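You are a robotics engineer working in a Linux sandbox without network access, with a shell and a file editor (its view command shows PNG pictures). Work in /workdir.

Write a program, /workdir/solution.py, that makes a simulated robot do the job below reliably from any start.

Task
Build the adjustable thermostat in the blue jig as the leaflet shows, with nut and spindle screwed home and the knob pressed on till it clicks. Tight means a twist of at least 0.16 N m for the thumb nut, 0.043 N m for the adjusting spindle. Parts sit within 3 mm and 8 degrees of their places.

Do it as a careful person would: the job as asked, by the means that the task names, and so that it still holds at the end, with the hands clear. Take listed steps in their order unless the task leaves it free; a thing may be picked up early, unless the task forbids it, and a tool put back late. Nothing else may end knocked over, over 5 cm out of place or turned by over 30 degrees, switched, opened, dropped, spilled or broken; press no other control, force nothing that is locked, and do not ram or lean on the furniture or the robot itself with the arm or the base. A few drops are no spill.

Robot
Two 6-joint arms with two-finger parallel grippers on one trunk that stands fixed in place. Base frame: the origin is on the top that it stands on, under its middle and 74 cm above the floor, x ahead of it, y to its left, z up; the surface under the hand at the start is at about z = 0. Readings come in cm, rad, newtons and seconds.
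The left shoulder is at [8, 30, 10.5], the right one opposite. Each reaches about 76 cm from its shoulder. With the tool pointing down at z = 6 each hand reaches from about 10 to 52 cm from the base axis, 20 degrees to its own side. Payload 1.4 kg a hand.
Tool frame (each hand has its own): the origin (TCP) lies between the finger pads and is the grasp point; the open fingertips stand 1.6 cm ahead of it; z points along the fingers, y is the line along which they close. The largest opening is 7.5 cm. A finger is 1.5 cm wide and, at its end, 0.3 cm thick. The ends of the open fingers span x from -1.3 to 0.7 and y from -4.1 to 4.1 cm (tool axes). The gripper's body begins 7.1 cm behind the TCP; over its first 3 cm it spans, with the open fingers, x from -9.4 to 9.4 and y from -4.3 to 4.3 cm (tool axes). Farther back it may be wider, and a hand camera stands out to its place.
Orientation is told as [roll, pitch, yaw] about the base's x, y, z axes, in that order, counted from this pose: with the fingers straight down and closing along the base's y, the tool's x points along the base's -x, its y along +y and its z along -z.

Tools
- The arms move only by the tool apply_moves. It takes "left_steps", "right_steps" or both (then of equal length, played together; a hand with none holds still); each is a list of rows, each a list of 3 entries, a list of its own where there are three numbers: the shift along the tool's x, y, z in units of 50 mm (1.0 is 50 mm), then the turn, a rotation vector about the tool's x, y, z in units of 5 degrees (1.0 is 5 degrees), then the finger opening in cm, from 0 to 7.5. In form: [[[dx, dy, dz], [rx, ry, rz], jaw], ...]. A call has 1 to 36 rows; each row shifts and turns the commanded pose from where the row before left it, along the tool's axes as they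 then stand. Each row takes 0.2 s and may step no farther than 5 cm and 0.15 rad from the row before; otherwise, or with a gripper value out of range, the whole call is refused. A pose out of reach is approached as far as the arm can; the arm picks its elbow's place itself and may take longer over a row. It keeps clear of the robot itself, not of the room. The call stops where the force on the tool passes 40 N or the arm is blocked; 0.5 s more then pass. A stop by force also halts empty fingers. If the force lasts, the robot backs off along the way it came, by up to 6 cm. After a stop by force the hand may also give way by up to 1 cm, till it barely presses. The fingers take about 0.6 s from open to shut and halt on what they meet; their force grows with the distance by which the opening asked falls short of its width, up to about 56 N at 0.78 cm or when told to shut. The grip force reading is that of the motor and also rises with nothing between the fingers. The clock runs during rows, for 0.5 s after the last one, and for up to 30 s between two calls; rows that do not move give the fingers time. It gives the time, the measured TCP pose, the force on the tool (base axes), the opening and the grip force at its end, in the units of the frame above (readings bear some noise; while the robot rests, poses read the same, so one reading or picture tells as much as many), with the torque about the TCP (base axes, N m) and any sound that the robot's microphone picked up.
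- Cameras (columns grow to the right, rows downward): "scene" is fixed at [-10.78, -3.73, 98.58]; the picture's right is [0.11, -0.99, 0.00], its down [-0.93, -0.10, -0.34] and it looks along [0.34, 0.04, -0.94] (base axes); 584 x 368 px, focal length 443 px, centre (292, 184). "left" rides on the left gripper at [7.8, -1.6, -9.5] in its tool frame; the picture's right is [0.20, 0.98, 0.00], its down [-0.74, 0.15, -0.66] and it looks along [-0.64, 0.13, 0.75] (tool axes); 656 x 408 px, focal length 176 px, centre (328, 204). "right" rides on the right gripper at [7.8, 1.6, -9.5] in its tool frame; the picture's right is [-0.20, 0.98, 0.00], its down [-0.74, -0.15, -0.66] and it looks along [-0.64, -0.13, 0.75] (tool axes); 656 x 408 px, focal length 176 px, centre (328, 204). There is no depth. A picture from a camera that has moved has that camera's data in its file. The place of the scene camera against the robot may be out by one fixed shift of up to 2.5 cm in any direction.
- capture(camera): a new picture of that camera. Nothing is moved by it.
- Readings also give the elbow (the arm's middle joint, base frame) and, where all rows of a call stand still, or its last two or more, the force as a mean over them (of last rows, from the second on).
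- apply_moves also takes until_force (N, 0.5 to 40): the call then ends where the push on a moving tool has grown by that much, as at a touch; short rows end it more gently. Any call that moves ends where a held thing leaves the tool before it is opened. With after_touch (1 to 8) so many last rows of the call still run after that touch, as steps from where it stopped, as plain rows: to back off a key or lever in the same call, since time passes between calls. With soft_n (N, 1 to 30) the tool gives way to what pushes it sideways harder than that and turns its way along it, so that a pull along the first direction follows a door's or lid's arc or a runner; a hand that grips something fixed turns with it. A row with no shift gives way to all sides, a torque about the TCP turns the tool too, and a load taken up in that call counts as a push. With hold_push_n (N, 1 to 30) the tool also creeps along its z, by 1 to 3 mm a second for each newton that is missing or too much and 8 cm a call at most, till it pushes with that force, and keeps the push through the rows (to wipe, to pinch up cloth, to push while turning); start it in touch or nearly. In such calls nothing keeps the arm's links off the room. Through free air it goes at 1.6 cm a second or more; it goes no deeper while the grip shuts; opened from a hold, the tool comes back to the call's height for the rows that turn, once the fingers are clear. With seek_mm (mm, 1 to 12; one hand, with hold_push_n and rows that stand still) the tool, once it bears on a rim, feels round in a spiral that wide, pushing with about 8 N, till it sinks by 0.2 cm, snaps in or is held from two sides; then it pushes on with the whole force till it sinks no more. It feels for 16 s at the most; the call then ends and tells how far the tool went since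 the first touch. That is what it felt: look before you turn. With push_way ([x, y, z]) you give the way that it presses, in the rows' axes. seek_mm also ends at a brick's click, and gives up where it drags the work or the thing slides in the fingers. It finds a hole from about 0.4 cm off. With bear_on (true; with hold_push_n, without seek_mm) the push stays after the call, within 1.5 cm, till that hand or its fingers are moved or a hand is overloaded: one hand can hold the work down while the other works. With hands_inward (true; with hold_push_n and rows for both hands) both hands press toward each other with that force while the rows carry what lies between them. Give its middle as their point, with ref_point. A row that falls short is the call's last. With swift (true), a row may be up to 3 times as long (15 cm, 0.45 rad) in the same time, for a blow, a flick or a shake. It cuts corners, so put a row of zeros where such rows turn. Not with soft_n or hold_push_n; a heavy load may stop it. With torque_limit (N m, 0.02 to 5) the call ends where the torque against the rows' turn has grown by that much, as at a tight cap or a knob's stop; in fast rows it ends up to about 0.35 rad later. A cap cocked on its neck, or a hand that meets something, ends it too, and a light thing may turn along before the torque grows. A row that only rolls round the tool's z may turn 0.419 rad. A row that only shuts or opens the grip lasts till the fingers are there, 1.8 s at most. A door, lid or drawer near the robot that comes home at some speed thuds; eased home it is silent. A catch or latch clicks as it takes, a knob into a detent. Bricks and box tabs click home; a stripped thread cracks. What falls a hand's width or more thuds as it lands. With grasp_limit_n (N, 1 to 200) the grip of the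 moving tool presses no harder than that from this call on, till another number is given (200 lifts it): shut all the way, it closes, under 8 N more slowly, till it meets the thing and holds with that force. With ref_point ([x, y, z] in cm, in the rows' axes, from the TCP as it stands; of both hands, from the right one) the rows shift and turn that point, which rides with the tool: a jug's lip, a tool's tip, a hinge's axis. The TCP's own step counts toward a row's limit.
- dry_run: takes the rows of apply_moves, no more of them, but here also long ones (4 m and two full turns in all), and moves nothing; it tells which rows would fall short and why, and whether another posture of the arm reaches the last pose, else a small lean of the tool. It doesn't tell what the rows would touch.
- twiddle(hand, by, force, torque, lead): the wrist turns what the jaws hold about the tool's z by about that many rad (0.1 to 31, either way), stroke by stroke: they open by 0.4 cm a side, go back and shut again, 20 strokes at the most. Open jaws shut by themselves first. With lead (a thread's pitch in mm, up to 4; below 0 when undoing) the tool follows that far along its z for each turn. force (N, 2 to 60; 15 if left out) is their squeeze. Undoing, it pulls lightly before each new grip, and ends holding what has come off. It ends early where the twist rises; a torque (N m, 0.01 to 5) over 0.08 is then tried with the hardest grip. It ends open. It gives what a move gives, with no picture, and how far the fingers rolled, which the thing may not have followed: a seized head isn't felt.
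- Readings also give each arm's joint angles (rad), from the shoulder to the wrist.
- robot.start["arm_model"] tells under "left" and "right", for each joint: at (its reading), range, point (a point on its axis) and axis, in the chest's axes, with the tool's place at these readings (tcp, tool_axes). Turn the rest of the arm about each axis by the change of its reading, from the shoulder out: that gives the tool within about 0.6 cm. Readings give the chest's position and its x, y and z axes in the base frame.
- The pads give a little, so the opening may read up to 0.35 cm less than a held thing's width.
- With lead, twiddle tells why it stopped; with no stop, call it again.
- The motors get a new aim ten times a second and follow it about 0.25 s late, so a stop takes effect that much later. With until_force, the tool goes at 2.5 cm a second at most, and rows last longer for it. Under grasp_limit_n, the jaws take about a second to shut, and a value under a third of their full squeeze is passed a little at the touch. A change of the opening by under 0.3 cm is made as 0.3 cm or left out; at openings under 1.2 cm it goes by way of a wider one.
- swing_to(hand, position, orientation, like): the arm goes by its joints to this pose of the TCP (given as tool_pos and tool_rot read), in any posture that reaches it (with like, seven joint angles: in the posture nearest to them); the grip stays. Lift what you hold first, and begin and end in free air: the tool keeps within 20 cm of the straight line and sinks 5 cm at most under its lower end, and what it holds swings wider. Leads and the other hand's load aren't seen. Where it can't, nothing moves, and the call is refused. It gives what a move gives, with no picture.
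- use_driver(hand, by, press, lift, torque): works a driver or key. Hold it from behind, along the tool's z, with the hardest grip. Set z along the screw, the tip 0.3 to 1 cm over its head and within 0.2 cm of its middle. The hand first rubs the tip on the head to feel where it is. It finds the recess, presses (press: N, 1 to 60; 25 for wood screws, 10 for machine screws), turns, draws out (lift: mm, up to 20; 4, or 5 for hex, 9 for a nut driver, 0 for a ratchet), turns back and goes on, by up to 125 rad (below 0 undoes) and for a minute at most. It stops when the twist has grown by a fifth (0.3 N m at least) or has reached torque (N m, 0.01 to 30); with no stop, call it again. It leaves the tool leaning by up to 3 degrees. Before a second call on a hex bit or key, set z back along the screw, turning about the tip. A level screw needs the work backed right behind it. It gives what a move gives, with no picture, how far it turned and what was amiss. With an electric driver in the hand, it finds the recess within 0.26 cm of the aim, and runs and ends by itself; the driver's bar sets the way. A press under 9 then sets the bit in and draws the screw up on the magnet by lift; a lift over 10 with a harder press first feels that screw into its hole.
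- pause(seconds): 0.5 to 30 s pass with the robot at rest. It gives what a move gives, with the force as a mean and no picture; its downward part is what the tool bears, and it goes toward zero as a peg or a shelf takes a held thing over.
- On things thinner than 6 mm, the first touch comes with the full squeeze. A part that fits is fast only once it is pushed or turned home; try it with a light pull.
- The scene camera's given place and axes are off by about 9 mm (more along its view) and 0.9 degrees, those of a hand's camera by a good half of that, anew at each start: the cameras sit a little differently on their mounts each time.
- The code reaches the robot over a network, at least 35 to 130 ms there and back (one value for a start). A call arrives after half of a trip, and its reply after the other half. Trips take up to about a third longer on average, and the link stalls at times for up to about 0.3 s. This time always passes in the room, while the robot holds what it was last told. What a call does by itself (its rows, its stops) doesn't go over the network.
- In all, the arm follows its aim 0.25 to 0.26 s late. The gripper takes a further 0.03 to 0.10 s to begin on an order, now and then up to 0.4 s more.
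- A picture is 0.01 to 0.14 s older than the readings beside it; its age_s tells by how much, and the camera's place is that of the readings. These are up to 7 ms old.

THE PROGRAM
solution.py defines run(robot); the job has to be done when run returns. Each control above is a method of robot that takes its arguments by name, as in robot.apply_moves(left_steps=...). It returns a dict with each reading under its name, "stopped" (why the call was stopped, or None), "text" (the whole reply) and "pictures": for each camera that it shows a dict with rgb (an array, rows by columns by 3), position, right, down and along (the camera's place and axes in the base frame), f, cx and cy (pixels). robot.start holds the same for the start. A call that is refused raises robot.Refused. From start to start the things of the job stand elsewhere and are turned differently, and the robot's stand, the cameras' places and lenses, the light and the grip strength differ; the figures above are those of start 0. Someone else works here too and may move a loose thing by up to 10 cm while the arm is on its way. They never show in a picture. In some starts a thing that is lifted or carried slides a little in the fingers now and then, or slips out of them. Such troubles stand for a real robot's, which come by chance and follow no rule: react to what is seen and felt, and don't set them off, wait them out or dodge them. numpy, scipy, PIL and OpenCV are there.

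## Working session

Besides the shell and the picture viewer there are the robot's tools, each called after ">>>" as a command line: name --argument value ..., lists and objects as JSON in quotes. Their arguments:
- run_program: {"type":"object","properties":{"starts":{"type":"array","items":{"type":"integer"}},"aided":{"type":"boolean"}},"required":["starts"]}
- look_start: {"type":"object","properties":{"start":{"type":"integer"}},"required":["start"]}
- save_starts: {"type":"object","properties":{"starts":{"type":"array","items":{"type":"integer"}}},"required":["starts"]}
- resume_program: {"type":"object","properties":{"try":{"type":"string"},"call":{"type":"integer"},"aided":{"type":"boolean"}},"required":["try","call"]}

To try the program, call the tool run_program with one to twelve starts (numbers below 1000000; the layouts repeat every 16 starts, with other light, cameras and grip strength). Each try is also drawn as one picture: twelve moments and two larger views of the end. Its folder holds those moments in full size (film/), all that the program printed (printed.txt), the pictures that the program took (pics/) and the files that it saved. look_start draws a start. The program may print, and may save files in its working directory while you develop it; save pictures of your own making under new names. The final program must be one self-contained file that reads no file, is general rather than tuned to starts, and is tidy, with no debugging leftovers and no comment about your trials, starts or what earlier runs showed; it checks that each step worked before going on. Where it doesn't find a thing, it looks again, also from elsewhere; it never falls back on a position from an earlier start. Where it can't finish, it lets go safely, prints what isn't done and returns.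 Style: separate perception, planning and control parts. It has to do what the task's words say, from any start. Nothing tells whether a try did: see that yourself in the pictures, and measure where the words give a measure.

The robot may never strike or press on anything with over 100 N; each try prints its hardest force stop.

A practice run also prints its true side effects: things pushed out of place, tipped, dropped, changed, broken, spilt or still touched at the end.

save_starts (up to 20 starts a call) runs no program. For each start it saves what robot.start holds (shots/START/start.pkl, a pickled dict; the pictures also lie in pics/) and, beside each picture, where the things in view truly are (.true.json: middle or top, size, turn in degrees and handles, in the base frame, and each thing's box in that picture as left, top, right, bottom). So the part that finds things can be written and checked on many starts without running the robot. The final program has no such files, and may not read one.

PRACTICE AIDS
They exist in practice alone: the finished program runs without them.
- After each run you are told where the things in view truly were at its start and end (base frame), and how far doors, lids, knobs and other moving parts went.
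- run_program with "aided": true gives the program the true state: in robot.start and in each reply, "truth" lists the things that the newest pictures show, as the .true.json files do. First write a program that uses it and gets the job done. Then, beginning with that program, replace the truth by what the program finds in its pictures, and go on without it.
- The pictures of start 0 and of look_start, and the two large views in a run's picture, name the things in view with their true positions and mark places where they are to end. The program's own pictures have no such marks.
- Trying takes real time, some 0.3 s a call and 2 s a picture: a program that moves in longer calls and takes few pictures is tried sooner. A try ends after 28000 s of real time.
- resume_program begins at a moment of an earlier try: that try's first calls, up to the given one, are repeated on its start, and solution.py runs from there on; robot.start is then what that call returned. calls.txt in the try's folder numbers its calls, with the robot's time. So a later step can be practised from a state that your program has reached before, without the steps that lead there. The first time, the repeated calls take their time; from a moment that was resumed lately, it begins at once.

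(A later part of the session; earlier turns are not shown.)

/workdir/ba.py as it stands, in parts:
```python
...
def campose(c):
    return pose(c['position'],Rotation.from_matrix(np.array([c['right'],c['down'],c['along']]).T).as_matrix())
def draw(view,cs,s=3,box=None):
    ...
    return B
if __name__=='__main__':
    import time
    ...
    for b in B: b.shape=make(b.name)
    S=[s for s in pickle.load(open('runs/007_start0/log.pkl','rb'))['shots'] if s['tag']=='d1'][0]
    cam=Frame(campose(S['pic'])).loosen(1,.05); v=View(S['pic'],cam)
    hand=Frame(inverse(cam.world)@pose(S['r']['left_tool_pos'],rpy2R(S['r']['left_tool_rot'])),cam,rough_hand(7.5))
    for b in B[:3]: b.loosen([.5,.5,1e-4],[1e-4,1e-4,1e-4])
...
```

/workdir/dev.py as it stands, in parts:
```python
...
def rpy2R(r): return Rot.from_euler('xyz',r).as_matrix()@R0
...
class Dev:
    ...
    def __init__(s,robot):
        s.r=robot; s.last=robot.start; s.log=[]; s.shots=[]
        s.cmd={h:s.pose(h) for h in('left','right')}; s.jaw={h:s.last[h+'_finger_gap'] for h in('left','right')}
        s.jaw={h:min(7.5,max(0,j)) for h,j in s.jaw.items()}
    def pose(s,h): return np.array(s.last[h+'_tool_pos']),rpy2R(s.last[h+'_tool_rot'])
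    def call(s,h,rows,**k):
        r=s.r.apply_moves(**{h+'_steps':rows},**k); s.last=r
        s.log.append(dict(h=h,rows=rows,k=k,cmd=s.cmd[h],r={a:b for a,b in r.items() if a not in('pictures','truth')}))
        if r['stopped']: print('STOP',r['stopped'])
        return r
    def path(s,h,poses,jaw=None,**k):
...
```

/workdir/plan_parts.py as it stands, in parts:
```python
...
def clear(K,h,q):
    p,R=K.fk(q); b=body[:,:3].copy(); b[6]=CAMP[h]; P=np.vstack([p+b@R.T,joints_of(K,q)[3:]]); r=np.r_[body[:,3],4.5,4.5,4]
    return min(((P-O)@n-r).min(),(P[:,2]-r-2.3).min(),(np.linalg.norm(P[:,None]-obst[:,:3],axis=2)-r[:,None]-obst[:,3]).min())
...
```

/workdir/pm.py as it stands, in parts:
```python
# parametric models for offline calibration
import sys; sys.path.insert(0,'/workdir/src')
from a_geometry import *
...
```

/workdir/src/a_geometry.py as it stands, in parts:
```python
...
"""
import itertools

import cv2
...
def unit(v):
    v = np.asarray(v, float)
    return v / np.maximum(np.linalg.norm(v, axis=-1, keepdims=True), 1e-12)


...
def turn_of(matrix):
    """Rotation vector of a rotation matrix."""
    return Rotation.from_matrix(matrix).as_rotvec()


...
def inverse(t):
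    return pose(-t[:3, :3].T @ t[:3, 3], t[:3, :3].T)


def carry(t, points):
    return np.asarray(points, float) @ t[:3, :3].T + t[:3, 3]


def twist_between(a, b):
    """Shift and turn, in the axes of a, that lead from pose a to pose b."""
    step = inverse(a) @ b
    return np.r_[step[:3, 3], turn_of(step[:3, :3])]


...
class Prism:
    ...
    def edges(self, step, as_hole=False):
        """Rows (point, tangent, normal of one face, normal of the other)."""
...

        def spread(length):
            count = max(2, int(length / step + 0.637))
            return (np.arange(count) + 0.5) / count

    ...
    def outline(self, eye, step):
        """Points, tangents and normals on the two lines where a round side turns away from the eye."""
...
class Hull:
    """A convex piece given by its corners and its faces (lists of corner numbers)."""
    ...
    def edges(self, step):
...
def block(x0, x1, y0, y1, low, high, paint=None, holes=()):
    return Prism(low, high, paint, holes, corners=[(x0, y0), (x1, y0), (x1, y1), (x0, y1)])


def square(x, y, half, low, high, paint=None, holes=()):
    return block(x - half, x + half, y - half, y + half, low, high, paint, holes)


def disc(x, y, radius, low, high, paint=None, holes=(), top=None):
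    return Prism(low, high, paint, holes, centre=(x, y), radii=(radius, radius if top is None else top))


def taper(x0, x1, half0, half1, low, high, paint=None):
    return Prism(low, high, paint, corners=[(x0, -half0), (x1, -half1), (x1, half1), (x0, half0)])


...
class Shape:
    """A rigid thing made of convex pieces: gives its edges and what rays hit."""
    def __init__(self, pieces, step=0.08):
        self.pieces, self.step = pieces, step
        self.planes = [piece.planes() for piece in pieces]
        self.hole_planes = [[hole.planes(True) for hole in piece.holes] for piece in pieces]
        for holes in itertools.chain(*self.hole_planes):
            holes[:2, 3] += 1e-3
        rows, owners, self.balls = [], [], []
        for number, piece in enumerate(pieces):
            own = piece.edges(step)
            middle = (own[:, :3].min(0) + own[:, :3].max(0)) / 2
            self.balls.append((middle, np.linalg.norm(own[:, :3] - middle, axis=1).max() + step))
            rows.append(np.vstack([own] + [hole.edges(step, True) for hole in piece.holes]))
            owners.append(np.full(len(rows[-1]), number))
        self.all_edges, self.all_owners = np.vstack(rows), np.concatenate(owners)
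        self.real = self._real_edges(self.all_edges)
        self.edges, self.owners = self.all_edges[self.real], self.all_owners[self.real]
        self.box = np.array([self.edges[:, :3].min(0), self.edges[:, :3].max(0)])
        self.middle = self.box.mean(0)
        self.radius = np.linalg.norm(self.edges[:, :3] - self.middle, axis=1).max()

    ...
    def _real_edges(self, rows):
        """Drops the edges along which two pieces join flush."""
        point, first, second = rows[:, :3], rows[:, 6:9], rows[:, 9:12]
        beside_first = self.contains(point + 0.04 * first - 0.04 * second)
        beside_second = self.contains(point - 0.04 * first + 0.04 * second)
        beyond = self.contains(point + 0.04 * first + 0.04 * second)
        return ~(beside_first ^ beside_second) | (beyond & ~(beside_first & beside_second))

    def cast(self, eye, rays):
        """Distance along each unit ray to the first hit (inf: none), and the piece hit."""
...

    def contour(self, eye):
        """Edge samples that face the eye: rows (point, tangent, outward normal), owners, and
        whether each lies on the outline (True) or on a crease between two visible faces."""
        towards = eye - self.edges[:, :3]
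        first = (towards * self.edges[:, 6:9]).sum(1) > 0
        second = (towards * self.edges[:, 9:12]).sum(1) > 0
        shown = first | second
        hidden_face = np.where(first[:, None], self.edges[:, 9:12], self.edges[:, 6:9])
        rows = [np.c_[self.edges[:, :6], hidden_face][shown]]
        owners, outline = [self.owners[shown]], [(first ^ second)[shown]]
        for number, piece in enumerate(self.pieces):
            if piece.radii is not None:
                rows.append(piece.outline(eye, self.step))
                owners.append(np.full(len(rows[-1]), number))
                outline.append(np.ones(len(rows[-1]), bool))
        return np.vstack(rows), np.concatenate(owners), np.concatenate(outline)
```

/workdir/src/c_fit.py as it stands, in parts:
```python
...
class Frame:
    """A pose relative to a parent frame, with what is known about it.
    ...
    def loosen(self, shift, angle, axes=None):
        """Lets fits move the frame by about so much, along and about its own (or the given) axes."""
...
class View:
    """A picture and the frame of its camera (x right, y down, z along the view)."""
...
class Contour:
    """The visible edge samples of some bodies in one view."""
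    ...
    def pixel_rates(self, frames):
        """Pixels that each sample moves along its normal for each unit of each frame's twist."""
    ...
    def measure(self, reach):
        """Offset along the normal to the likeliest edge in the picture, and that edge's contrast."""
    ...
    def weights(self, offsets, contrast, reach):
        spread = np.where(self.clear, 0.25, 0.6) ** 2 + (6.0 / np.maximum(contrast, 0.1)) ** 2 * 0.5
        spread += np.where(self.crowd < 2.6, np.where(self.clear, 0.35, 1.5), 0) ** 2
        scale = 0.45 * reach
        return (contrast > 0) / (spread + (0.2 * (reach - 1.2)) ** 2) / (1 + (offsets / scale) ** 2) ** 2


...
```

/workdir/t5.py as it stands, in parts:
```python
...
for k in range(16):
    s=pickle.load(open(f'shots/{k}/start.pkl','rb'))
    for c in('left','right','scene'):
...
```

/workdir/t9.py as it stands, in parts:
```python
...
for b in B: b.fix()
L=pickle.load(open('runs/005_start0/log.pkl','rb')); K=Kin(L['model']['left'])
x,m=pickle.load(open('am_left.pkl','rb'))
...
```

View /workdir/v/a.png

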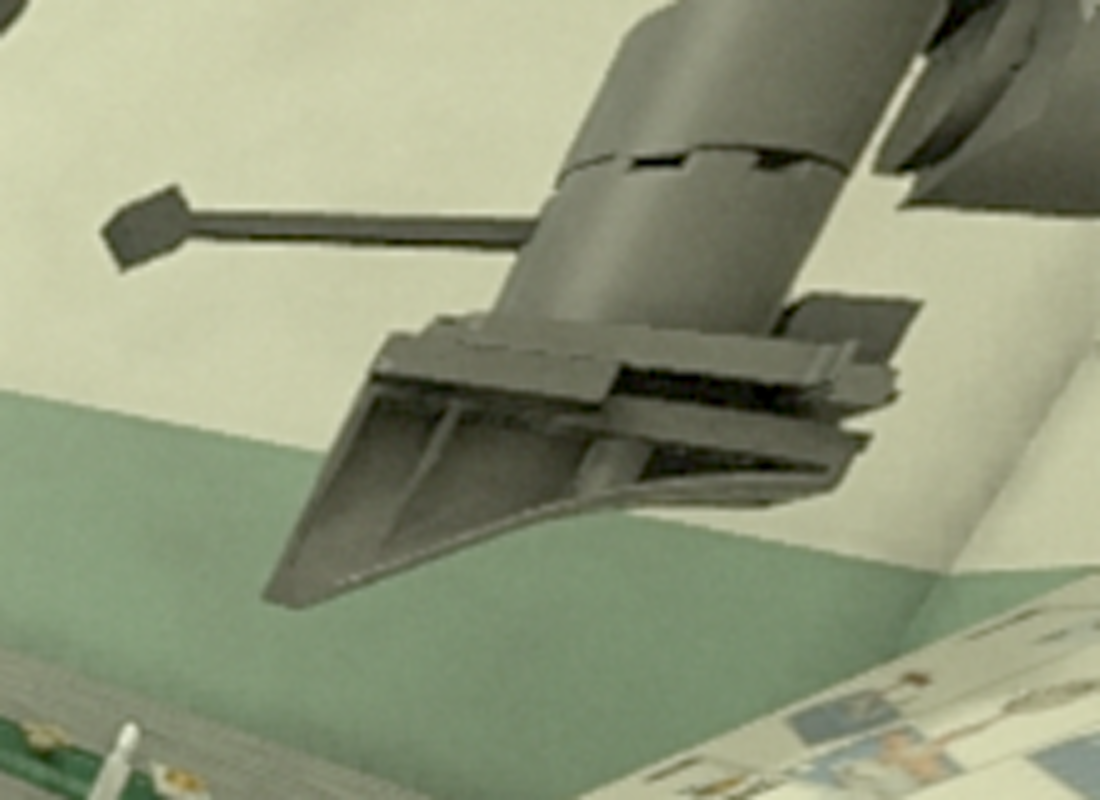

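```bash
cd /workdir
cat > fb.py <<'E'
from ba import *
from dev import rpy2R
import sys,os
FACES=[(0,1,2,3),(4,5,6,7),(0,1,5,4),(1,2,6,5),(2,3,7,6),(3,0,4,7)]
P0=dict(z0=1.6,n0=.7,f0=-.5,t0=.25,i0=0., z1=-1.,n1=.7,f1=-2.5,t1=.8,i1=0., z2=-5.3,n2=.7,f2=-6.3,t2=2.4,i2=.3, z3=-6.1,n3=.7,f3=-7.5,t3=2.5,i3=.4)
def finger(D,s,step=.15):
    sec=[[(D[f'n{k}'],s*D[f'i{k}'],D[f'z{k}']),(D[f'f{k}'],s*D[f'i{k}'],D[f'z{k}']),(D[f'f{k}'],s*D[f't{k}'],D[f'z{k}']),(D[f'n{k}'],s*D[f't{k}'],D[f'z{k}'])] for k in range(4)]
    return Shape([Hull(sec[k]+sec[k+1],FACES,'hand') for k in range(3)],step)
def load():
    items=[]
    L7=pickle.load(open('runs/007_start0/log.pkl','rb'))['shots']; L5=pickle.load(open('runs/005_start0/log.pkl','rb'))['shots']
    for s in [s for s in L7 if s['tag']=='own']+[L7[1]]+[L5[i] for i in(12,6,27,56,50,60)]: items.append(((0,s['h']),s['pic'],s['r'],s['h']))
    for k in range(16):
        s=pickle.load(open(f'shots/{k}/start.pkl','rb'))
        for h in('left','right'): items.append(((k,h),s['pictures'][h],s,h))
    mounts={};V=[]
    for key,pic,r,h in items:
        m=inverse(pose(r[h+'_tool_pos'],rpy2R(r[h+'_tool_rot'])))@campose(pic)
        if key not in mounts: mounts[key]=Frame(m).loosen(.3,.006)
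        v=View(pic,mounts[key]); v.key=key; g=max(0,r[h+'_finger_gap'])
        v.f=[Frame(pose([0,s*g/2,0])) for s in(1,-1)]
        v.body=Frame(np.eye(4),None,Shape([block(-9.6,.9,-7,7,-12,-6.15,'hand')],1)); V.append(v)
    D=dict(P0)
    if os.path.exists('fb.pkl'):
        D,loc=pickle.load(open('fb.pkl','rb'))
        for k in mounts: mounts[k].local=loc[k]
    return V,mounts,D
def contour(v,sh):
    for f,s in zip(v.f,sh): f.shape=s
    c=Contour(v,v.f,[v.body]); c.clear&=c.outline
    return c
def search(c,reach):
    v=c.view; v.tints=np.dstack([v.tints[...,6]*(v.brightness<1.15),1-v.tints[...,6]*(v.brightness<1.15)]) if v.tints.shape[2]>2 else v.tints
    c.inner_tint=0*c.inner_tint; c.outer_tint=c.clear.astype(int); return c.search(reach)
if __name__=='__main__':
  V,mounts,D=load(); keys=list(mounts); names=[a for a in D if a not in('z0','i0','z3')]; nm=6*len(keys)
  for reach in map(float,sys.argv[1:]):
    sh=[finger(D,s) for s in(1,-1)]; pert={a:[finger({**D,a:D[a]+1e-4},s) for s in(1,-1)] for a in names}; data=[]
    for v in V:
        c=contour(v,sh); off,con=search(c,reach) if reach>3.5 else c.measure(reach); con=con*c.clear*(con>12); J=np.zeros((len(off),nm+len(names))); k=keys.index(v.key)
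        J[:,6*k:6*k+6]=c.pixel_rates([v.camera]); Jb=c.pixel_rates(v.f)
        for bi,b in enumerate(v.f):
            m=np.flatnonzero(c.body==bi); eye=carry(inverse(b.world),v.camera.place); base=b.shape.contour(eye)[0]
            for j,a in enumerate(names):
                r=pert[a][bi].contour(eye)[0]
                if len(r)==len(base): J[m,nm+j]=(Jb[m,6*bi:6*bi+3]*(r[c.number[m],:3]-base[c.number[m],:3])/1e-4).sum(1)
        data.append((c,off,con,J))
    g=np.zeros(nm+len(names))
    for it in range(4):
        N=np.zeros((len(g),)*2); r=0*g
        for i,k in enumerate(keys): f=mounts[k]; N[6*i:6*i+6,6*i:6*i+6]=f.belief; r[6*i:6*i+6]=f.belief@twist_between(f.local,f.expected)
        for j,a in enumerate(names): N[nm+j,nm+j]=1/.5**2+1/.05**2; r[nm+j]=(P0[a]-D[a])/.5**2
        for c,off,con,J in data:
            w=.15*c.weights(off-J@g,con,reach); N+=J.T@(J*w[:,None]); r+=J.T@(w*off)
        g=np.linalg.solve(N,r)
    for i,k in enumerate(keys): mounts[k].local=mounts[k].local@pose(g[6*i:6*i+3],g[6*i+3:6*i+6])
    for j,a in enumerate(names): D[a]+=g[nm+j]
    print(reach,np.round(np.mean([(abs(off[con>0])<.6).mean() for c,off,con,J in data if (con>0).any()]),2),end=' | ')
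  print(); print({a:round(float(b),3) for a,b in D.items()}); pickle.dump((D,{k:m.local for k,m in mounts.items()}),open('fb.pkl','wb'))
  X=np.array([np.r_[m.local[:3,3]-m.expected[:3,3],turn_of(m.local[:3,:3]@m.expected[:3,:3].T)] for m in mounts.values()])*[10,10,10,1e3,1e3,1e3]
  np.set_printoptions(precision=1,suppress=True); print(X[:2],X.mean(0),X.std(0)); print('reported spread',np.ptp([m.expected[:3,3]*[1,0,1] for m in mounts.values()],axis=0))
  sh=[finger(D,s) for s in(1,-1)]
  ims=[draw(V[i],[contour(V[i],sh)],3)[::-1,::-1][150:800,500:1500] for i in(0,3,6,14)]
  cv2.imwrite('v/a.png',np.vstack([np.hstack(ims[:2]),np.hstack(ims[2:])]))
E
rm -f fb.pkl; time python3 fb.py 20 16 12 10 8 6 6 5 4 3 3 3 2 2 1.5 1.5
```

```text
20.0 0.08 | 16.0 0.4 | 12.0 0.53 | 10.0 0.6 | 8.0 0.64 | 6.0 0.69 | 6.0 0.71 | 5.0 0.71 | 4.0 0.74 | 3.0 0.53 | 3.0 0.8 | 3.0 0.83 | 2.0 0.87 | 2.0 0.87 | 1.5 0.89 | 1.5 0.88 | 
{'z0': 1.6, 'n0': 0.74, 'f0': -0.51, 't0': 0.217, 'i0': 0.0, 'z1': -1.298, 'n1': 0.905, 'f1': -2.831, 't1': 0.631, 'i1': 0.04, 'z2': -5.468, 'n2': 0.955, 'f2': -6.466, 't2': 2.316, 'i2': 0.292, 'z3': -6.1, 'n3': 0.36, 'f3': -7.5, 't3': 2.688, 'i3': 0.397}
[[ 2.5 -2.9 -1.  11.2  6.3  7.8]
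 [ 4.9 -0.8 -0.8 -6.9 13.5 -6.9]] [ 0.5  0.4  1.2 -1.4  0.3  0.3] [3.4 2.9 3.4 5.5 4.4 3. ]
reported spread [0.2 0.  0.1]
real	0m15.973s
user	0m17.037s
sys	0m0.746s
```

View /workdir/v/a.png

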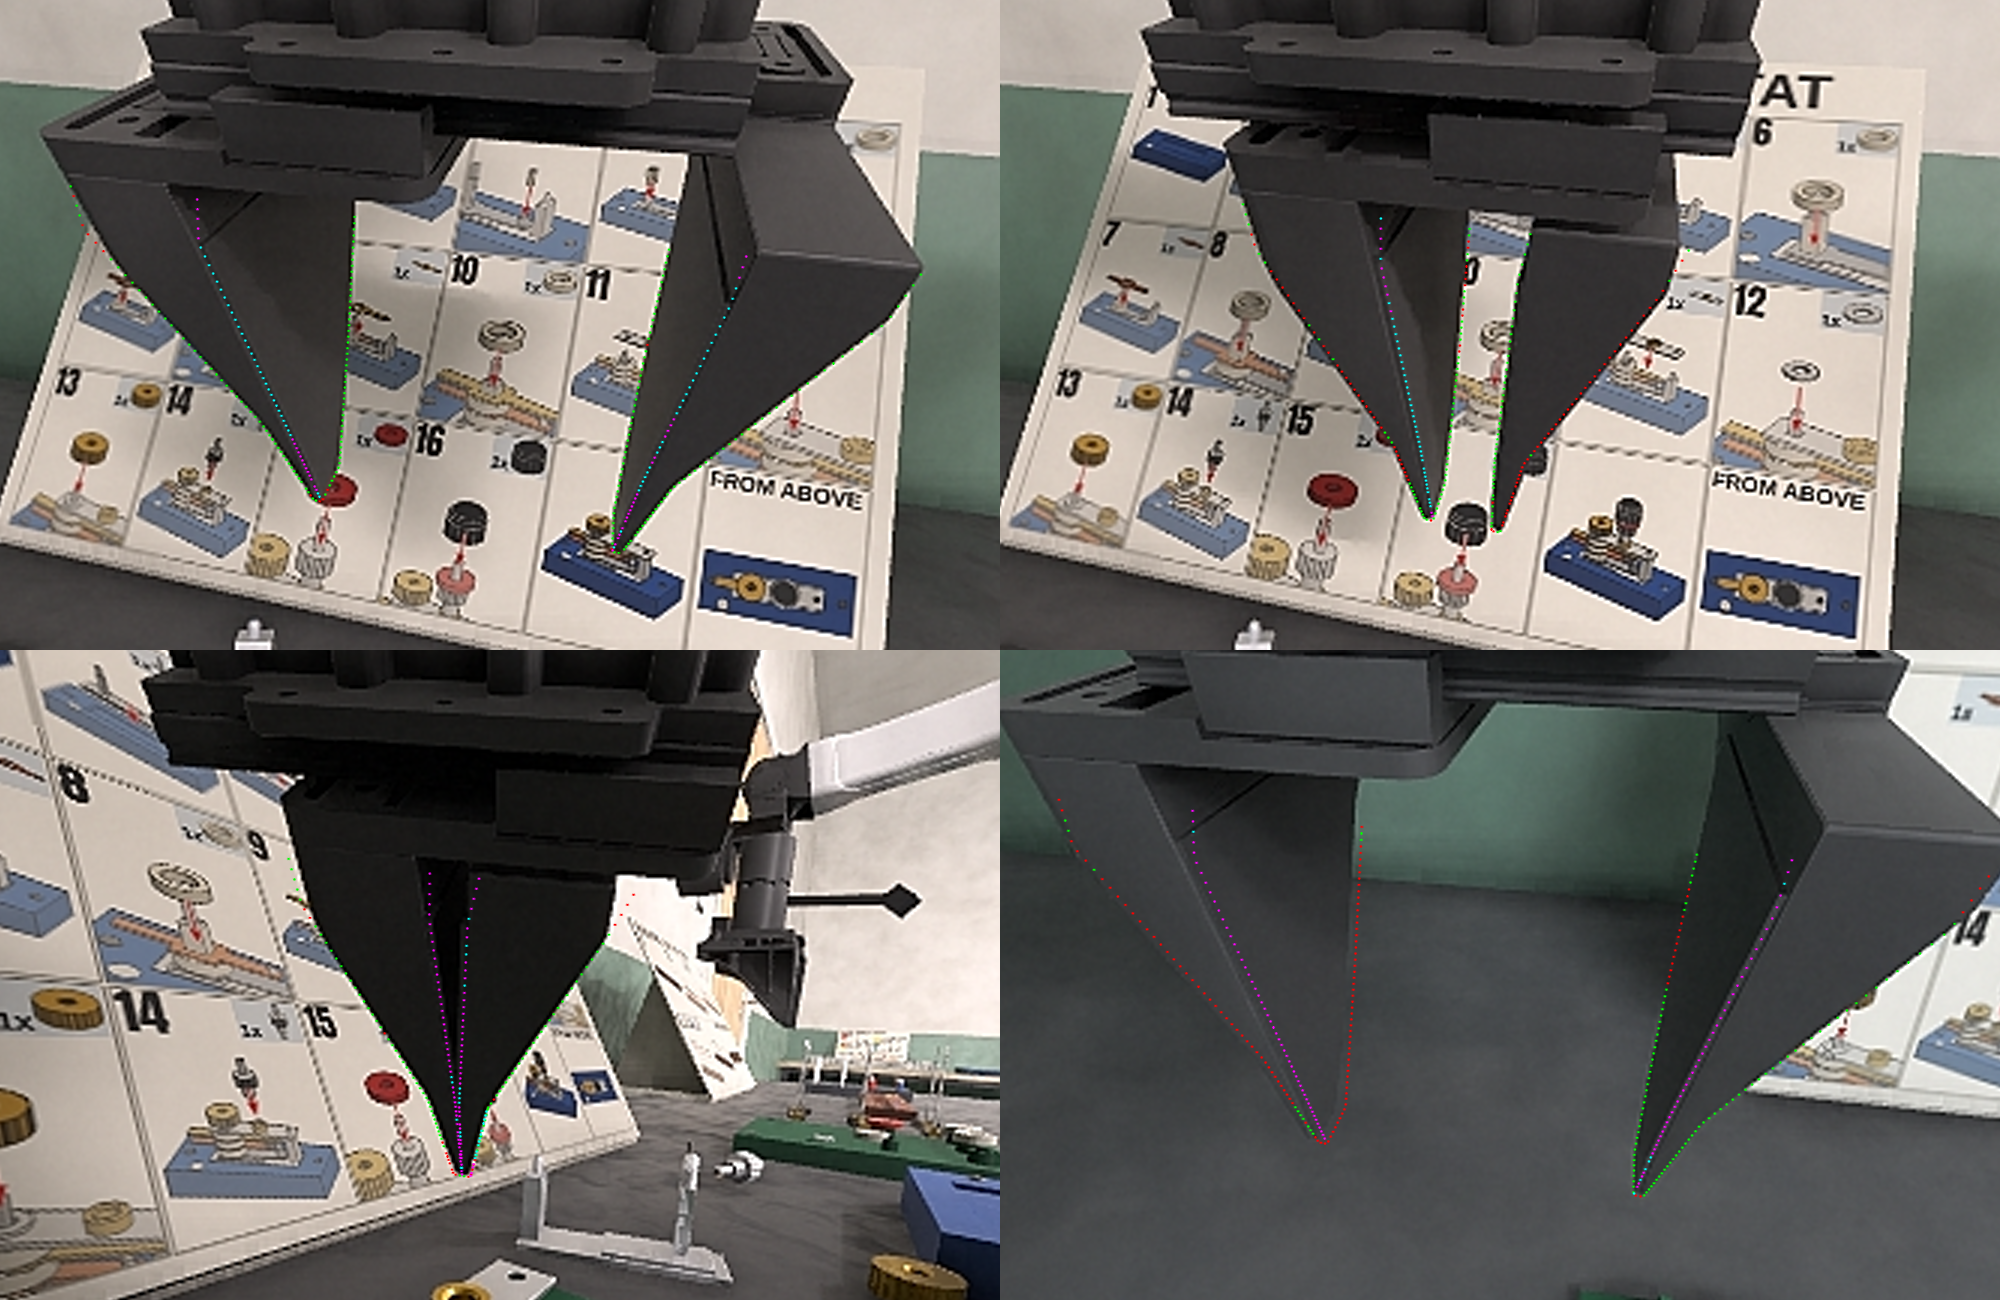

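```bash
cd /workdir; mkdir -p old; cp -r src old/src0; mv t[0-9]*.py plan_*.py leafq.pkl partq*.pkl old/; sed -i "s#/workdir/src#/workdir/old/src0#" pm.py
cat > src/b_models.py <<'E'
from a_geometry import *
# =============================================================================
# Geometry: the kit and the hand
# =============================================================================
# The fixtures' x runs to the robot's right, their y away from it.  A part's z
# is its axis in the finished thermostat, and its x points from stud to post.

PLATE = 0.12          # thickness of the three blades
SPACER = 0.62         # height of a ceramic spacer
JIG_FLOOR = 1.9       # height of the pocket's floor
STUD_X, STUD_TOP, PAD_TOP, POST_TOP = -2.1, 4.2, 0.5, 2.76
CUP_X, CUP_TOP, BUSH_X, BUSH_TOP = 4.1, 0.7, 2.8, 0.7
BOARD_TOP, PEG_SEAT, RAIL_TOP, RACK_FLOOR = 1.6, 2.4, 1.4, 0.48
BOARD_PEGS = ((-4.4, -6.0), (0.0, -6.0), (4.4, -6.0), (-4.4, -1.2), (4.4, -1.2))
SPINDLE_HOLE = (4.4, 3.6)
TIP, TIP_NEAR, TIP_FAR = 1.6, 0.74, -0.5      # the finger's end, in the tool frame


def screws(x, y, z):
    return [disc(side * x, y, 0.345, z, z + 0.04, "screw") for side in (1, -1)]


def peg(x, y, seat, spigot):
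    return [disc(x, y, seat, BOARD_TOP, PEG_SEAT, "green"), disc(x, y, spigot, PEG_SEAT, 2.66, "green")]


def blade(paint, hole, arm, tail=None):
    """Only the top face of a blade shows clearly in pictures, so the model is thinner than the blade."""
    low = PLATE - 0.03
    pieces = [square(0, 0, 0.9, low, PLATE, paint, [square(0, 0, hole, low, PLATE)]), taper(0.9, *arm, low, PLATE, paint)]
    return pieces + ([taper(-3.0, -0.9, tail, tail, low, PLATE, paint)] if tail else [])


def annulus(paint, radius, bore, height):
    return [disc(0, 0, radius, 0, height, paint, [disc(0, 0, bore, 0, height)])]


def finger(side):
    """One finger; y counts from its pad.  Sections are (z, near x, far x, inner y, outer y)."""
    sections = ((TIP, TIP_NEAR, TIP_FAR, 0.0, 0.217), (-1.3, 0.905, -2.83, 0.04, 0.63),
                (-5.47, 0.955, -6.47, 0.29, 2.32), (-6.1, 0.95, -8.0, 0.36, 2.38))
    rings = [[(near, side * inner, z), (far, side * inner, z), (far, side * outer, z), (near, side * outer, z)]
             for z, near, far, inner, outer in sections]
    faces = [(0, 1, 2, 3), (4, 5, 6, 7), (0, 1, 5, 4), (1, 2, 6, 5), (2, 3, 7, 6), (3, 0, 4, 7)]
    return Shape([Hull(a + b, faces, "hand") for a, b in zip(rings, rings[1:])], 0.15)


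SHAPES = {name: Shape(pieces, step) for name, step, pieces in (
    ("jig", 0.12, [block(-6.3, 6.3, -2.6, 2.6, 0, 2.19, "blue", [block(-3.765, 3.765, -1.16, 1.16, JIG_FLOOR, 2.19)]),
                   disc(-4.3, -1.9, 0.49, 2.19, 2.21, "white"), *screws(5.41, 0, 2.19)]),
    ("board", 0.15, [block(-6.6, 6.6, -8.2, 8.2, 0, BOARD_TOP, "green",
                           [square(-4.4, 3.6, 0.475, 0.6, BOARD_TOP), disc(*SPINDLE_HOLE, 0.345, 0.6, BOARD_TOP),
                            disc(0, -1.1, 0.26, 0.9, BOARD_TOP)]),
                     *(piece for place in BOARD_PEGS[:3] for piece in peg(*place, 0.845, 0.565)),
                     *peg(*BOARD_PEGS[3], 0.5, 0.23), *peg(*BOARD_PEGS[4], 0.7, 0.25), *screws(5.6, 7.22, BOARD_TOP)]),
    ("rack", 0.15, [block(-4.4, 4.4, -8.8, 8.8, 0, RACK_FLOOR, "green"), *screws(3.6, 0, RACK_FLOOR),
                    *(block(x - 0.2, x + 0.2, -8.6, 8.6, RACK_FLOOR, RAIL_TOP - 0.02, "green") for x in (-1.5, 1.5))]),
    ("bracket", 0.08, [block(-3.7, 3.7, -1.1, 1.1, 0, 0.29, "steel"), block(-3.2, 0.58, -1.0, 1.0, 0.29, PAD_TOP, "steel"),
                       square(STUD_X, 0, 0.245, PAD_TOP, 2.9, "steel"), disc(STUD_X, 0, 0.25, 2.9, 4.02, "steel"),
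                       disc(STUD_X, 0, 0.25, 4.02, STUD_TOP - 0.03, "steel", top=0.15),
                       block(2.96, 3.65, -0.6, 0.6, 0.29, POST_TOP, "steel"), disc(3.3, 0, 0.2, POST_TOP, 3.29, "steel"),
                       disc(3.3, 0, 0.2, 3.29, 3.44, "steel", top=0.11)]),
    ("bimetal", 0.08, blade("zinc", 0.3, (4.6, 0.65, 0.55))
     + [disc(CUP_X, 0, 0.4, PLATE, CUP_TOP, "zinc", [disc(CUP_X, 0, 0.28, 0.2, CUP_TOP)])]),
    ("copper", 0.08, blade("copper", 0.473, (3.5, 0.455, 0.352), 0.325) + [disc(3.1, 0, 0.2, PLATE, 0.39, "steel")]),
    ("brass", 0.08, blade("brass", 0.473, (4.4, 0.455, 0.26), 0.405)),
    ("bridge", 0.08, [block(-1.0, 6.0, -0.9, 0.9, 0, 0.19, "steel",
                            [square(0, 0, 0.3, 0, 0.19), disc(5.4, 0, 0.25, 0, 0.19), disc(BUSH_X, 0, 0.33, 0, 0.19)]),
                      disc(BUSH_X, 0, 0.65, 0.19, BUSH_TOP, "brass", [disc(BUSH_X, 0, 0.41, 0.19, BUSH_TOP)])]),
    ("spacer", 0.08, annulus("white", 1.105, 0.665, SPACER)),
    ("washer", 0.06, annulus("steel", 0.705, 0.32, 0.17)),
    ("ring", 0.08, annulus("red", 1.21, 0.39, 0.42)),
    ("nut", 0.08, annulus("brass", 1.2, 0.33, 1.2)),
    ("pin", 0.05, [disc(0, 0, 0.198, 0, 1.27, "white")]),
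    ("tube", 0.06, [square(0, 0, 0.425, 0, 2.08, "white", [square(0, 0, 0.286, 0, 2.08)])]),
    ("knob", 0.08, [disc(0, 0, 1.28, 0, 1.4, "black"), disc(0, 0, 1.28, 1.4, 1.7, "black", top=1.06)]),
    ("spindle", 0.08, [disc(0, 0, 0.28, 0, 1.0, "steel"), disc(0, 0, 0.5, 1.0, 2.0, "steel"),
                       disc(0, 0, 0.9, 2.0, 3.0, "steel"), disc(0, 0, 0.3, 3.0, 4.5, "steel"),
                       disc(0, 0, 0.3, 4.5, 4.68, "steel", top=0.15)]),
    ("palm", 2.0, [block(-9.6, 1.0, -6.3, 6.3, -7.6, -6.1, "hand"), block(-9.4, 0.4, -4.7, 4.7, -10.2, -7.6, "hand"),
                   disc(-4.5, 0, 3.3, -20.0, -10.2, "hand")]),
    ("stalk", 2.0, [block(-2.0, 9.6, -3.0, 3.0, -13.0, -8.6, "hand")]),
    ("link", 3.0, [disc(0, 0, 4.2, -3.0, 30.0, "hand")]),
    ("foot", 3.0, [block(-5.0, 6.0, -5.5, 5.5, 0, 14.0, "hand")]),
    ("trunk", 3.0, [disc(0, 0, 5.0, 0, 4.5, "hand"), disc(0, 0, 4.0, 4.5, 60.0, "hand")]),
)}
FINGERS = (finger(1), finger(-1))
ROUND = ("spacer", "washer", "ring", "nut", "pin", "knob", "spindle")
E
cat > src/c_fit.py <<'E'
from b_models import *
# =============================================================================
# Perception: what is known, and how well
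# =============================================================================

def spread(shift, angle):
    """Covariance of a pose that is off by about so much along and about its axes."""
    return np.diag(np.r_[np.broadcast_to(shift, 3), np.broadcast_to(angle, 3)] ** 2)


class Frame:
    """A pose relative to a parent frame, and the solid that rides on it."""

    def __init__(self, local, parent=None, shape=None, name=""):
        self.local, self.parent, self.shape, self.name = np.array(local, float), parent, shape, name
        self.slots = None

    @property
    def world(self):
        return self.local if self.parent is None else self.parent.world @ self.local

    @property
    def place(self):
        return self.world[:3, 3]

    @property
    def middle(self):
        return carry(self.world, self.shape.middle)

    def chain(self):
        return [self] + (self.parent.chain() if self.parent else [])

    def put(self, world, parent=None):
        self.parent, self.local = parent, world if parent is None else inverse(parent.world) @ world

    def nudge(self, twist):
        self.local = self.local @ pose(twist[:3], twist[3:])


class Numbers:
    """Unknown numbers that are estimated along with the frames."""

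    def __init__(self, values):
        self.local, self.parent, self.slots = np.array(values, float), None, None

    def nudge(self, step):
        self.local = self.local + step


class Belief:
    """The joint Gaussian error of all frames and numbers (a Kalman filter)."""

    def __init__(self):
        self.members, self.covariance = [], np.zeros((0, 0))

    def reset(self, member, covariance, axes=None):
        """Forgets how the member was known; from now on it is as uncertain as given."""
        if member.slots is None:
            member.slots = len(self.covariance) + np.arange(len(covariance))
            self.covariance = np.pad(self.covariance, (0, len(covariance)))
            self.members.append(member)
        self.covariance[member.slots] = self.covariance[:, member.slots] = 0
        self.widen(member, covariance, axes)
        return member

    def widen(self, member, covariance, axes=None):
        """Adds uncertainty, given in the member's own axes or in others."""
        if axes is not None:
            into = np.kron(np.eye(2), member.world[:3, :3].T @ axes)
            covariance = into @ covariance @ into.T
        self.covariance[np.ix_(member.slots, member.slots)] += covariance

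    def mix(self, member, own_share, other, other_share):
        """The member's error becomes a linear blend of itself and another member's."""
        for matrix in (self.covariance, self.covariance.T):
            matrix[member.slots] = own_share * matrix[member.slots] + other_share @ matrix[other.slots]

    def of(self, member):
        return self.covariance[np.ix_(member.slots, member.slots)]

    def snapshot(self):
        return self.covariance.copy(), [(member.local, member.parent) for member in self.members]

    def restore(self, snapshot):
        self.covariance = np.pad(snapshot[0], (0, len(self.covariance) - len(snapshot[0])))
        for member, (local, parent) in zip(self.members, snapshot[1]):
            member.local, member.parent = local, parent


# =============================================================================
# Perception: pictures
# =============================================================================

HUES = ((0.17, 0.29, 0.54), (0.20, 0.48, 0.32), (0.51, 0.39, 0.10), (0.60, 0.27, 0.13), (0.66, 0.18, 0.16),
        (0.34, 0.335, 0.325))
TINTS = ("blue", "green", "brass", "copper", "red", "light", "dark", "black")
TINT_OF = {**{name: number for number, name in enumerate(TINTS)}, "white": 5, "steel": 5, "zinc": 5}
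LIGHT, DARK, BLACK = 5, 6, 7


def tint_maps(rgb):
    """How much each pixel looks like each of the tints, with the table as the measure of grey."""
    few = rgb[::4, ::4].reshape(-1, 3)
    plain = few[(np.ptp(few, axis=1) < 0.3 * few.max(1)) & (few.max(1) > 40) & (few.max(1) < 175)]
    table = np.median(plain, axis=0) if len(plain) > 50 else np.full(3, 85.0)
    balanced = cv2.GaussianBlur(rgb, (0, 0), 0.6) * (table.mean() / table).astype(np.float32)
    total = balanced.sum(2, keepdims=True)
    hue = (balanced + 3) / (total + 9)
    hues = np.float32(HUES)
    likeness = (2 * hue @ hues.T - (hues ** 2).sum(1)) / 0.006
    likeness = np.exp(likeness - likeness.max(2, keepdims=True))
    likeness /= likeness.sum(2, keepdims=True)
    brightness = total / np.float32(table.sum())
    light, black = np.clip((brightness - 1.25) / 0.5, 0, 1), np.clip((0.7 - brightness) / 0.25, 0, 1)
    grey = likeness[..., 5:]
    return np.concatenate([likeness[..., :5], grey * light, grey * (1 - light - black), grey * black], -1)


class View:
    """A picture and the frame of its camera (x right, y down, z along the view)."""

    def __init__(self, picture, camera):
        self.camera, self.focal = camera, picture["f"]
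        self.centre = np.array([picture["cx"], picture["cy"]]) - 0.5
        self.rgb = picture["rgb"].astype(np.float32)
        self.size = np.array(self.rgb.shape[1::-1])

    @functools.cached_property
    def tints(self):
        return tint_maps(self.rgb)

    def project(self, points):
        local = carry(inverse(self.camera.world), points)
        return self.centre + self.focal * local[..., :2] / np.maximum(local[..., 2:], 1e-3), local[..., 2]

    def rays(self, pixels):
        flat = (np.asarray(pixels, float) - self.centre) / self.focal
        return unit(np.concatenate([flat, np.ones_like(flat[..., :1])], -1)) @ self.camera.world[:3, :3].T

    def onto_level(self, pixels, z):
        rays, eye = self.rays(pixels), self.camera.place
        return eye + rays * ((z - eye[2]) / np.minimum(rays[..., 2], -1e-3))[..., None]

    def holds(self, pixels, border=3):
        return ((pixels > border) & (pixels < self.size - 1 - border)).all(-1)

    def colours(self, pixels):
        """Interpolated colours along rows of pixels."""
        if not pixels.size:
            return np.zeros(pixels.shape[:2] + (3,), np.float32)
        return cv2.remap(self.rgb, pixels.astype(np.float32), None, cv2.INTER_LINEAR, borderMode=cv2.BORDER_REPLICATE)


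def first_hits(bodies, eye, rays):
    """Distance to the first body along each unit ray, the body's number and the piece's."""
    nearest, body_hit, piece_hit = np.full(len(rays), np.inf), np.full(len(rays), -1), np.full(len(rays), -1)
    for number, body in enumerate(bodies):
        towards = body.middle - eye
        beyond = towards @ towards - (body.shape.radius + 0.1) ** 2
        near = np.flatnonzero(rays @ towards > (np.sqrt(beyond) if beyond > 0 else -np.inf))
        if len(near):
            back = inverse(body.world)
            distance, piece = body.shape.cast(carry(back, eye), rays[near] @ back[:3, :3].T)
            closer = distance < nearest[near]
            hit = near[closer]
            nearest[hit], body_hit[hit], piece_hit[hit] = distance[closer], number, piece[closer]
    return nearest, body_hit, piece_hit


def paints_along(bodies, eye, rays):
    _, body, piece = first_hits(bodies, eye, rays)
    paints = [bodies[b].shape.pieces[p].paint if b >= 0 else "table" for b, p in zip(body, piece)]
    return np.array(paints, dtype="U8")


# =============================================================================
# Perception: fitting solid models to pictures
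# =============================================================================

EDGE_TRUST = 0.15     # neighbouring edge samples share their errors, so each counts for less
FINE_REACH = 1.3      # pixels within which the last step of a fit looks for an edge
TINT_REACH = 3.5      # farther off than this, edges are told apart by their tints


class Contour:
    """The visible edge samples of some bodies in one view."""

    def __init__(self, view, bodies, others=(), spacing=1.5):
        self.view, self.bodies = view, bodies
        eye = view.camera.place
        parts = [body.shape.contour(carry(inverse(body.world), eye)) for body in bodies]
        self.rows, self.outline = (np.concatenate([part[k] for part in parts]) for k in (0, 1))
        self.body = np.repeat(np.arange(len(bodies)), [len(part[0]) for part in parts])
        self.update()
        share = np.minimum(self.stretch * np.array([body.shape.step for body in bodies])[self.body] / spacing, 1)
        self._keep(view.holds(self.pixels) & (self.depth > 1.5) & (np.diff(np.floor(np.cumsum(share)), prepend=0) > 0))
        everything = list(bodies) + [body for body in others if body not in bodies]
        beside = view.rays(self.pixels + 0.3 * self.normals * self.outline[:, None])
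        self._keep(first_hits(everything, eye, beside)[0] > np.linalg.norm(self.points - eye, axis=1) - 0.1)
        self._rate(everything)

    def _keep(self, chosen):
        self.rows, self.body, self.outline = self.rows[chosen], self.body[chosen], self.outline[chosen]
        self.update()

    def update(self):
        """Projects the samples with the present poses."""
        poses = np.array([body.world for body in self.bodies])[self.body]
        turned = np.einsum("nij,nkj->nki", poses[:, :3, :3], self.rows.reshape(-1, 3, 3))
        self.points = turned[:, 0] + poses[:, :3, 3]
        self.pixels, self.depth = self.view.project(self.points)
        along = (self.view.project(self.points + 0.01 * turned[:, 1])[0] - self.pixels) * 100
        self.stretch = np.linalg.norm(along, axis=1)
        self.normals = unit(along[:, ::-1] * [1, -1])
        outward = self.view.project(self.points + 0.01 * turned[:, 2])[0] - self.pixels
        self.normals *= np.where((outward * self.normals).sum(1) < 0, -1, 1)[:, None]

    def _rate(self, everything):
        """Notes for each sample how near the next edge lies and which paints it parts."""
        view, eye = self.view, self.view.camera.place
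        self.crowd = np.full(len(self.pixels), 9.0)
        if len(self.pixels):
            pairs = cKDTree(self.pixels).query_pairs(3.0, output_type="ndarray")
            for i, j in (pairs.T, pairs.T[::-1]):
                offset = self.pixels[j] - self.pixels[i]
                across = np.abs((offset * self.normals[i]).sum(1))
                near = (across > 0.5) & ((offset ** 2).sum(1) - across ** 2 < 1.2)
                np.minimum.at(self.crowd, i[near], across[near])
        inner, outer = (paints_along(everything, eye, view.rays(self.pixels + side * self.normals))
                        for side in (-0.7, 0.7))
        self.clear = inner != outer
        self.inner, self.outer = (np.array([TINT_OF.get(paint, DARK) for paint in side], int) for side in (inner, outer))
        own_hand = np.array([body.shape in FINGERS for body in self.bodies])[self.body]
        self.on_finger = own_hand & self.clear
        self.usable = np.where(own_hand, self.clear, inner != "hand")

    def pixel_rates(self, frames):
        """Pixels that each sample moves along its normal for each unit of each frame's twist."""
        view = self.view
        flat = (self.pixels - view.centre) / view.focal
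        pull = np.c_[self.normals, -(self.normals * flat).sum(1)] * (view.focal / self.depth)[:, None]
        pull = pull @ view.camera.world[:3, :3].T
        rates, chains = np.zeros((len(pull), 6 * len(frames))), [body.chain() for body in self.bodies]
        for k, frame in enumerate(frames):
            sign = (np.array([frame in chain for chain in chains], float) - (frame in view.camera.chain()))[self.body]
            moved, t = np.flatnonzero(sign), frame.world
            both = np.c_[pull[moved] @ t[:3, :3], np.cross(self.points[moved] - t[:3, 3], pull[moved]) @ t[:3, :3]]
            rates[moved, 6 * k:6 * k + 6] = sign[moved, None] * both
        return rates

    def _line(self, chosen, steps):
        return self.pixels[chosen, None] + steps[None, :, None] * self.normals[chosen, None]

    def _sharp_edges(self, chosen, reach):
        """Offset along the normal to the likeliest change of colour, and its contrast."""
        steps = np.arange(-np.ceil(reach.max() * 2) - 3, np.ceil(reach.max() * 2) + 4) / 2
        line, sideways = self._line(chosen, steps), self.normals[chosen, None, ::-1] * [1, -1]
        profile = sum(self.view.colours(line + k * sideways) for k in (-0.7, 0, 0.7)) / 3
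        slope = np.linalg.norm(profile[:, 4:] + profile[:, 3:-1] - profile[:, 1:-3] - profile[:, :-4], axis=2) / 2
        steps = steps[2:-2]
        peaks = (slope[:, 1:-1] >= slope[:, :-2]) & (slope[:, 1:-1] > slope[:, 2:])
        merit = peaks * np.sqrt(slope[:, 1:-1]) * np.exp(-0.5 * (steps[1:-1] / (0.7 * reach[:, None])) ** 2)
        best, each = merit.argmax(1) + 1, np.arange(len(slope))
        before, top, after = slope[each, best - 1], slope[each, best], slope[each, best + 1]
        between = np.clip(0.5 * (before - after) / np.minimum(before - 2 * top + after, -1e-6), -1, 1)
        return steps[best] + 0.5 * between, top * (merit.max(1) > 0)

    def _tint_edges(self, chosen, reach):
        """Offset along the normal to the likeliest change from the inner tint to the outer one."""
        steps = np.arange(-int(reach.max()) - 3, int(reach.max()) + 4)
        x, y = np.clip(np.rint(self._line(chosen, steps)).astype(int), 0, self.view.size - 1).transpose(2, 0, 1)
        tints, finger = self.view.tints, self.on_finger[chosen, None]

        def share_of(tint):
            tint = tint[chosen, None]
            shaded = (tint == DARK) & (self.inner[chosen, None] != BLACK)
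            return tints[y, x, tint] + shaded * tints[y, x, BLACK]
        inner = share_of(self.inner)
        outer = np.where(finger, 1 - inner, share_of(self.outer))
        falls, rises = (p[:, :-5] + p[:, 1:-4] - p[:, 4:-1] - p[:, 5:] for p in (inner, -outer))
        change, steps = np.minimum(falls, rises + 0.5) / 2, steps[:-5] + 2.5
        best = (change * np.exp(-0.5 * (steps / (0.8 * reach[:, None])) ** 2)).argmax(1)
        top = np.maximum(change[np.arange(len(best)), best], 0)
        share = (np.abs(steps - steps[best, None]) < 3.5) * np.maximum(change - 0.5 * top[:, None], 0) + 1e-9
        return (share * steps).sum(1) / share.sum(1), 40 * top * (top > 0.3)

    def measure(self, reach):
        """Looks for each sample's edge within so many pixels."""
        self.reach = reach = np.broadcast_to(reach, len(self.pixels))
        self.offsets, self.contrast = np.zeros((2, len(self.pixels)))
        far = (reach > TINT_REACH) & ((self.inner != self.outer) | self.on_finger)
        for chosen, finder in ((reach <= TINT_REACH, self._sharp_edges), (far, self._tint_edges)):
            chosen = np.flatnonzero(chosen & self.usable)
            if len(chosen):
                self.offsets[chosen], self.contrast[chosen] = finder(chosen, reach[chosen])

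    def weights(self, misses):
        variance = np.where(self.clear, 0.25, 0.6) ** 2 + 18 / np.maximum(self.contrast, 0.1) ** 2
        variance += np.where(self.crowd < 2.6, np.where(self.clear, 0.35, 1.5), 0) ** 2 + (0.2 * (self.reach - 1.2)) ** 2
        return EDGE_TRUST * (self.contrast > 0) / variance / (1 + (misses / (0.45 * self.reach)) ** 2) ** 2

    def tally(self, body):
        """How many of the body's clear samples lie on an edge, and how many there are."""
        if body not in self.bodies:
            return np.zeros(2)
        own = (self.body == self.bodies.index(body)) & self.clear & self.usable
        return np.array([(own & (np.abs(self.offsets) < 0.8) & (self.contrast > 9)).sum(), own.sum()])


class Fit:
    """Moves the uncertain frames till the models' edges lie on those in the pictures.

    `sightings` are pairs (view, bodies); `others` only hide things.  With `only`, all
    other frames count as exact and the belief is left as it was."""

    def __init__(self, belief, sightings, others=(), only=None, widest=40.0):
        chains = [frame for view, bodies in sightings for body in (view.camera, *bodies) for frame in body.chain()]
        self.frames = frames = only or [frame for frame in dict.fromkeys(chains) if frame.slots is not None]
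        slots = np.concatenate([frame.slots for frame in frames])
        prior, starts = belief.covariance[np.ix_(slots, slots)], [frame.local for frame in frames]
        moved, cap, drift, fine_rounds = np.zeros(len(slots)), None, np.inf, 0
        while fine_rounds < 2:
            if drift > 1.0:
                self.contours, drift = [Contour(view, bodies, others) for view, bodies in sightings], 0.0
            rates = [contour.pixel_rates(frames) for contour in self.contours]
            reaches = [FINE_REACH + 2.5 * np.sqrt(np.maximum(((r @ prior) * r).sum(1), 0)) for r in rates]
            cap = min(widest, max(r.max(initial=0) for r in reaches)) if cap is None else 0.68 * cap
            cap = max(cap, FINE_REACH)
            fine_rounds += cap == FINE_REACH
            for contour, reach in zip(self.contours, reaches):
                contour.measure(np.minimum(reach, cap))
            step = np.zeros(len(slots))
            for _ in range(3):
                normal, right = np.zeros_like(prior), np.zeros(len(slots))
                for contour, r in zip(self.contours, rates):
                    weighted = r.T * contour.weights(contour.offsets - r @ step)
                    normal, right = normal + weighted @ r, right + weighted @ contour.offsets
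                gain = np.linalg.inv(np.eye(len(slots)) + normal @ prior)
                pull = gain @ (right + normal @ moved)
                step = prior @ pull - moved
            moved += step
            for k, (frame, start) in enumerate(zip(frames, starts)):
                frame.local = start
                frame.nudge(moved[6 * k:6 * k + 6])
            for contour in self.contours:
                contour.update()
            drift += max(np.abs(r @ step).max(initial=0) for r in rates)
        for contour in self.contours:
            contour.measure(1.5)
        self.moved = dict(zip(frames, moved.reshape(-1, 6)))
        if not only:
            links = belief.covariance[:, slots]
            for member in belief.members:
                if member not in frames:
                    member.nudge(links[member.slots] @ pull)
            shrunk = belief.covariance - links @ gain @ normal @ links.T
            belief.covariance = (shrunk + shrunk.T) / 2

    def seen(self, *bodies):
        """How many clear edge samples of the bodies the pictures should show."""
        return sum(contour.tally(body)[1] for contour in self.contours for body in bodies)

    def match(self, *bodies):
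        """The share of those that they do show."""
        return sum(contour.tally(body)[0] for contour in self.contours for body in bodies) / max(self.seen(*bodies), 1)
E
python3 - <<'E'
s=open('/workdir/src/a_geometry.py').read()
s=s.replace("import itertools\n","import functools\nimport itertools\n")
a=s.index("    def contour(self, eye):")
s=s[:a]+'''    def contour(self, eye):
        """Edge samples that face the eye: rows (point, tangent, outward normal), and whether
        each lies on the outline (True) or on a crease between two visible faces."""
        towards = eye - self.edges[:, :3]
        first = (towards * self.edges[:, 6:9]).sum(1) > 0
        second = (towards * self.edges[:, 9:12]).sum(1) > 0
        shown = first | second
        hidden_face = np.where(first[:, None], self.edges[:, 9:12], self.edges[:, 6:9])
        sides = [piece.outline(eye, self.step) for piece in self.pieces if piece.radii is not None]
        rows = np.vstack([np.c_[self.edges[:, :6], hidden_face][shown]] + sides)
        return rows, np.r_[(first ^ second)[shown], np.ones(len(rows) - shown.sum(), bool)]

    def distance(self, points, within):
        """A lower bound of each point's distance from the solid; holes count as filled."""
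        result = np.full(len(points), float(within))
        for planes, (middle, radius) in zip(self.planes, self.balls):
            near = np.flatnonzero(((points - middle) ** 2).sum(1) < (radius + within) ** 2)
            if len(near):
                lengths = np.linalg.norm(planes[:, :3], axis=1)
                result[near] = np.minimum(result[near], ((points[near] @ planes[:, :3].T - planes[:, 3]) / lengths).max(1))
        return result
'''
s=s.replace('''        rows, owners, self.balls = [], [], []
        for number, piece in enumerate(pieces):''','''        rows, self.balls = [], []
        for piece in pieces:''').replace('''            owners.append(np.full(len(rows[-1]), number))
        self.all_edges, self.all_owners = np.vstack(rows), np.concatenate(owners)
        self.real = self._real_edges(self.all_edges)
        self.edges, self.owners = self.all_edges[self.real], self.all_owners[self.real]
''','''        self.edges = np.vstack(rows)
        self.edges = self.edges[self._real_edges(self.edges)]
''').replace("def spread(length)","def shares(length)").replace("spread(","shares(")
open('/workdir/src/a_geometry.py','w').write(s)
E
cd src; time python3 -c "
from c_fit import *
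for k,s in SHAPES.items(): print(k,len(s.edges),np.round(s.box.ravel(),2))"
```

```text
jig 1066 [-6.3  -2.6   0.    6.3   2.6   2.19]
board 1492 [-6.6  -8.2   0.    6.6   8.2   2.66]
rack 1768 [-4.4  -8.8   0.    4.4   8.8   1.38]
bracket 1213 [-3.7  -1.1   0.    3.7   1.1   4.17]
bimetal 624 [-0.9  -0.9   0.09  4.6   0.9   0.7 ]
copper 654 [-3.   -0.9   0.09  3.5   0.9   0.39]
brass 670 [-3.   -0.9   0.09  4.4   0.9   0.12]
bridge 790 [-1.  -0.9  0.   6.   0.9  0.7]
spacer 278 [-1.1  -1.1   0.    1.1   1.1   0.62]
washer 216 [-0.7  -0.7   0.    0.7   0.7   0.17]
ring 252 [-1.21 -1.21  0.    1.21  1.21  0.42]
nut 240 [-1.2 -1.2  0.   1.2  1.2  1.2]
pin 50 [-0.2  -0.2   0.    0.2   0.2   1.27]
tube 472 [-0.42 -0.42  0.    0.42  0.42  2.08]
knob 259 [-1.28 -1.28  0.    1.28  1.28  1.7 ]
spindle 300 [-0.9  -0.9   0.    0.9   0.9   4.68]
palm 122 [ -9.6  -6.3 -20.    1.    6.3  -6.1]
stalk 44 [ -2.   -3.  -13.    9.6   3.   -8.6]
link 18 [-4.2  -4.14 -3.    3.95  4.14 30.  ]
foot 52 [-5.  -5.5  0.   6.   5.5 14. ]
trunk 40 [-5.   -4.95  0.    4.8   4.95 60.  ]
real	0m0.819s
user	0m0.620s
sys	0m0.204s
```

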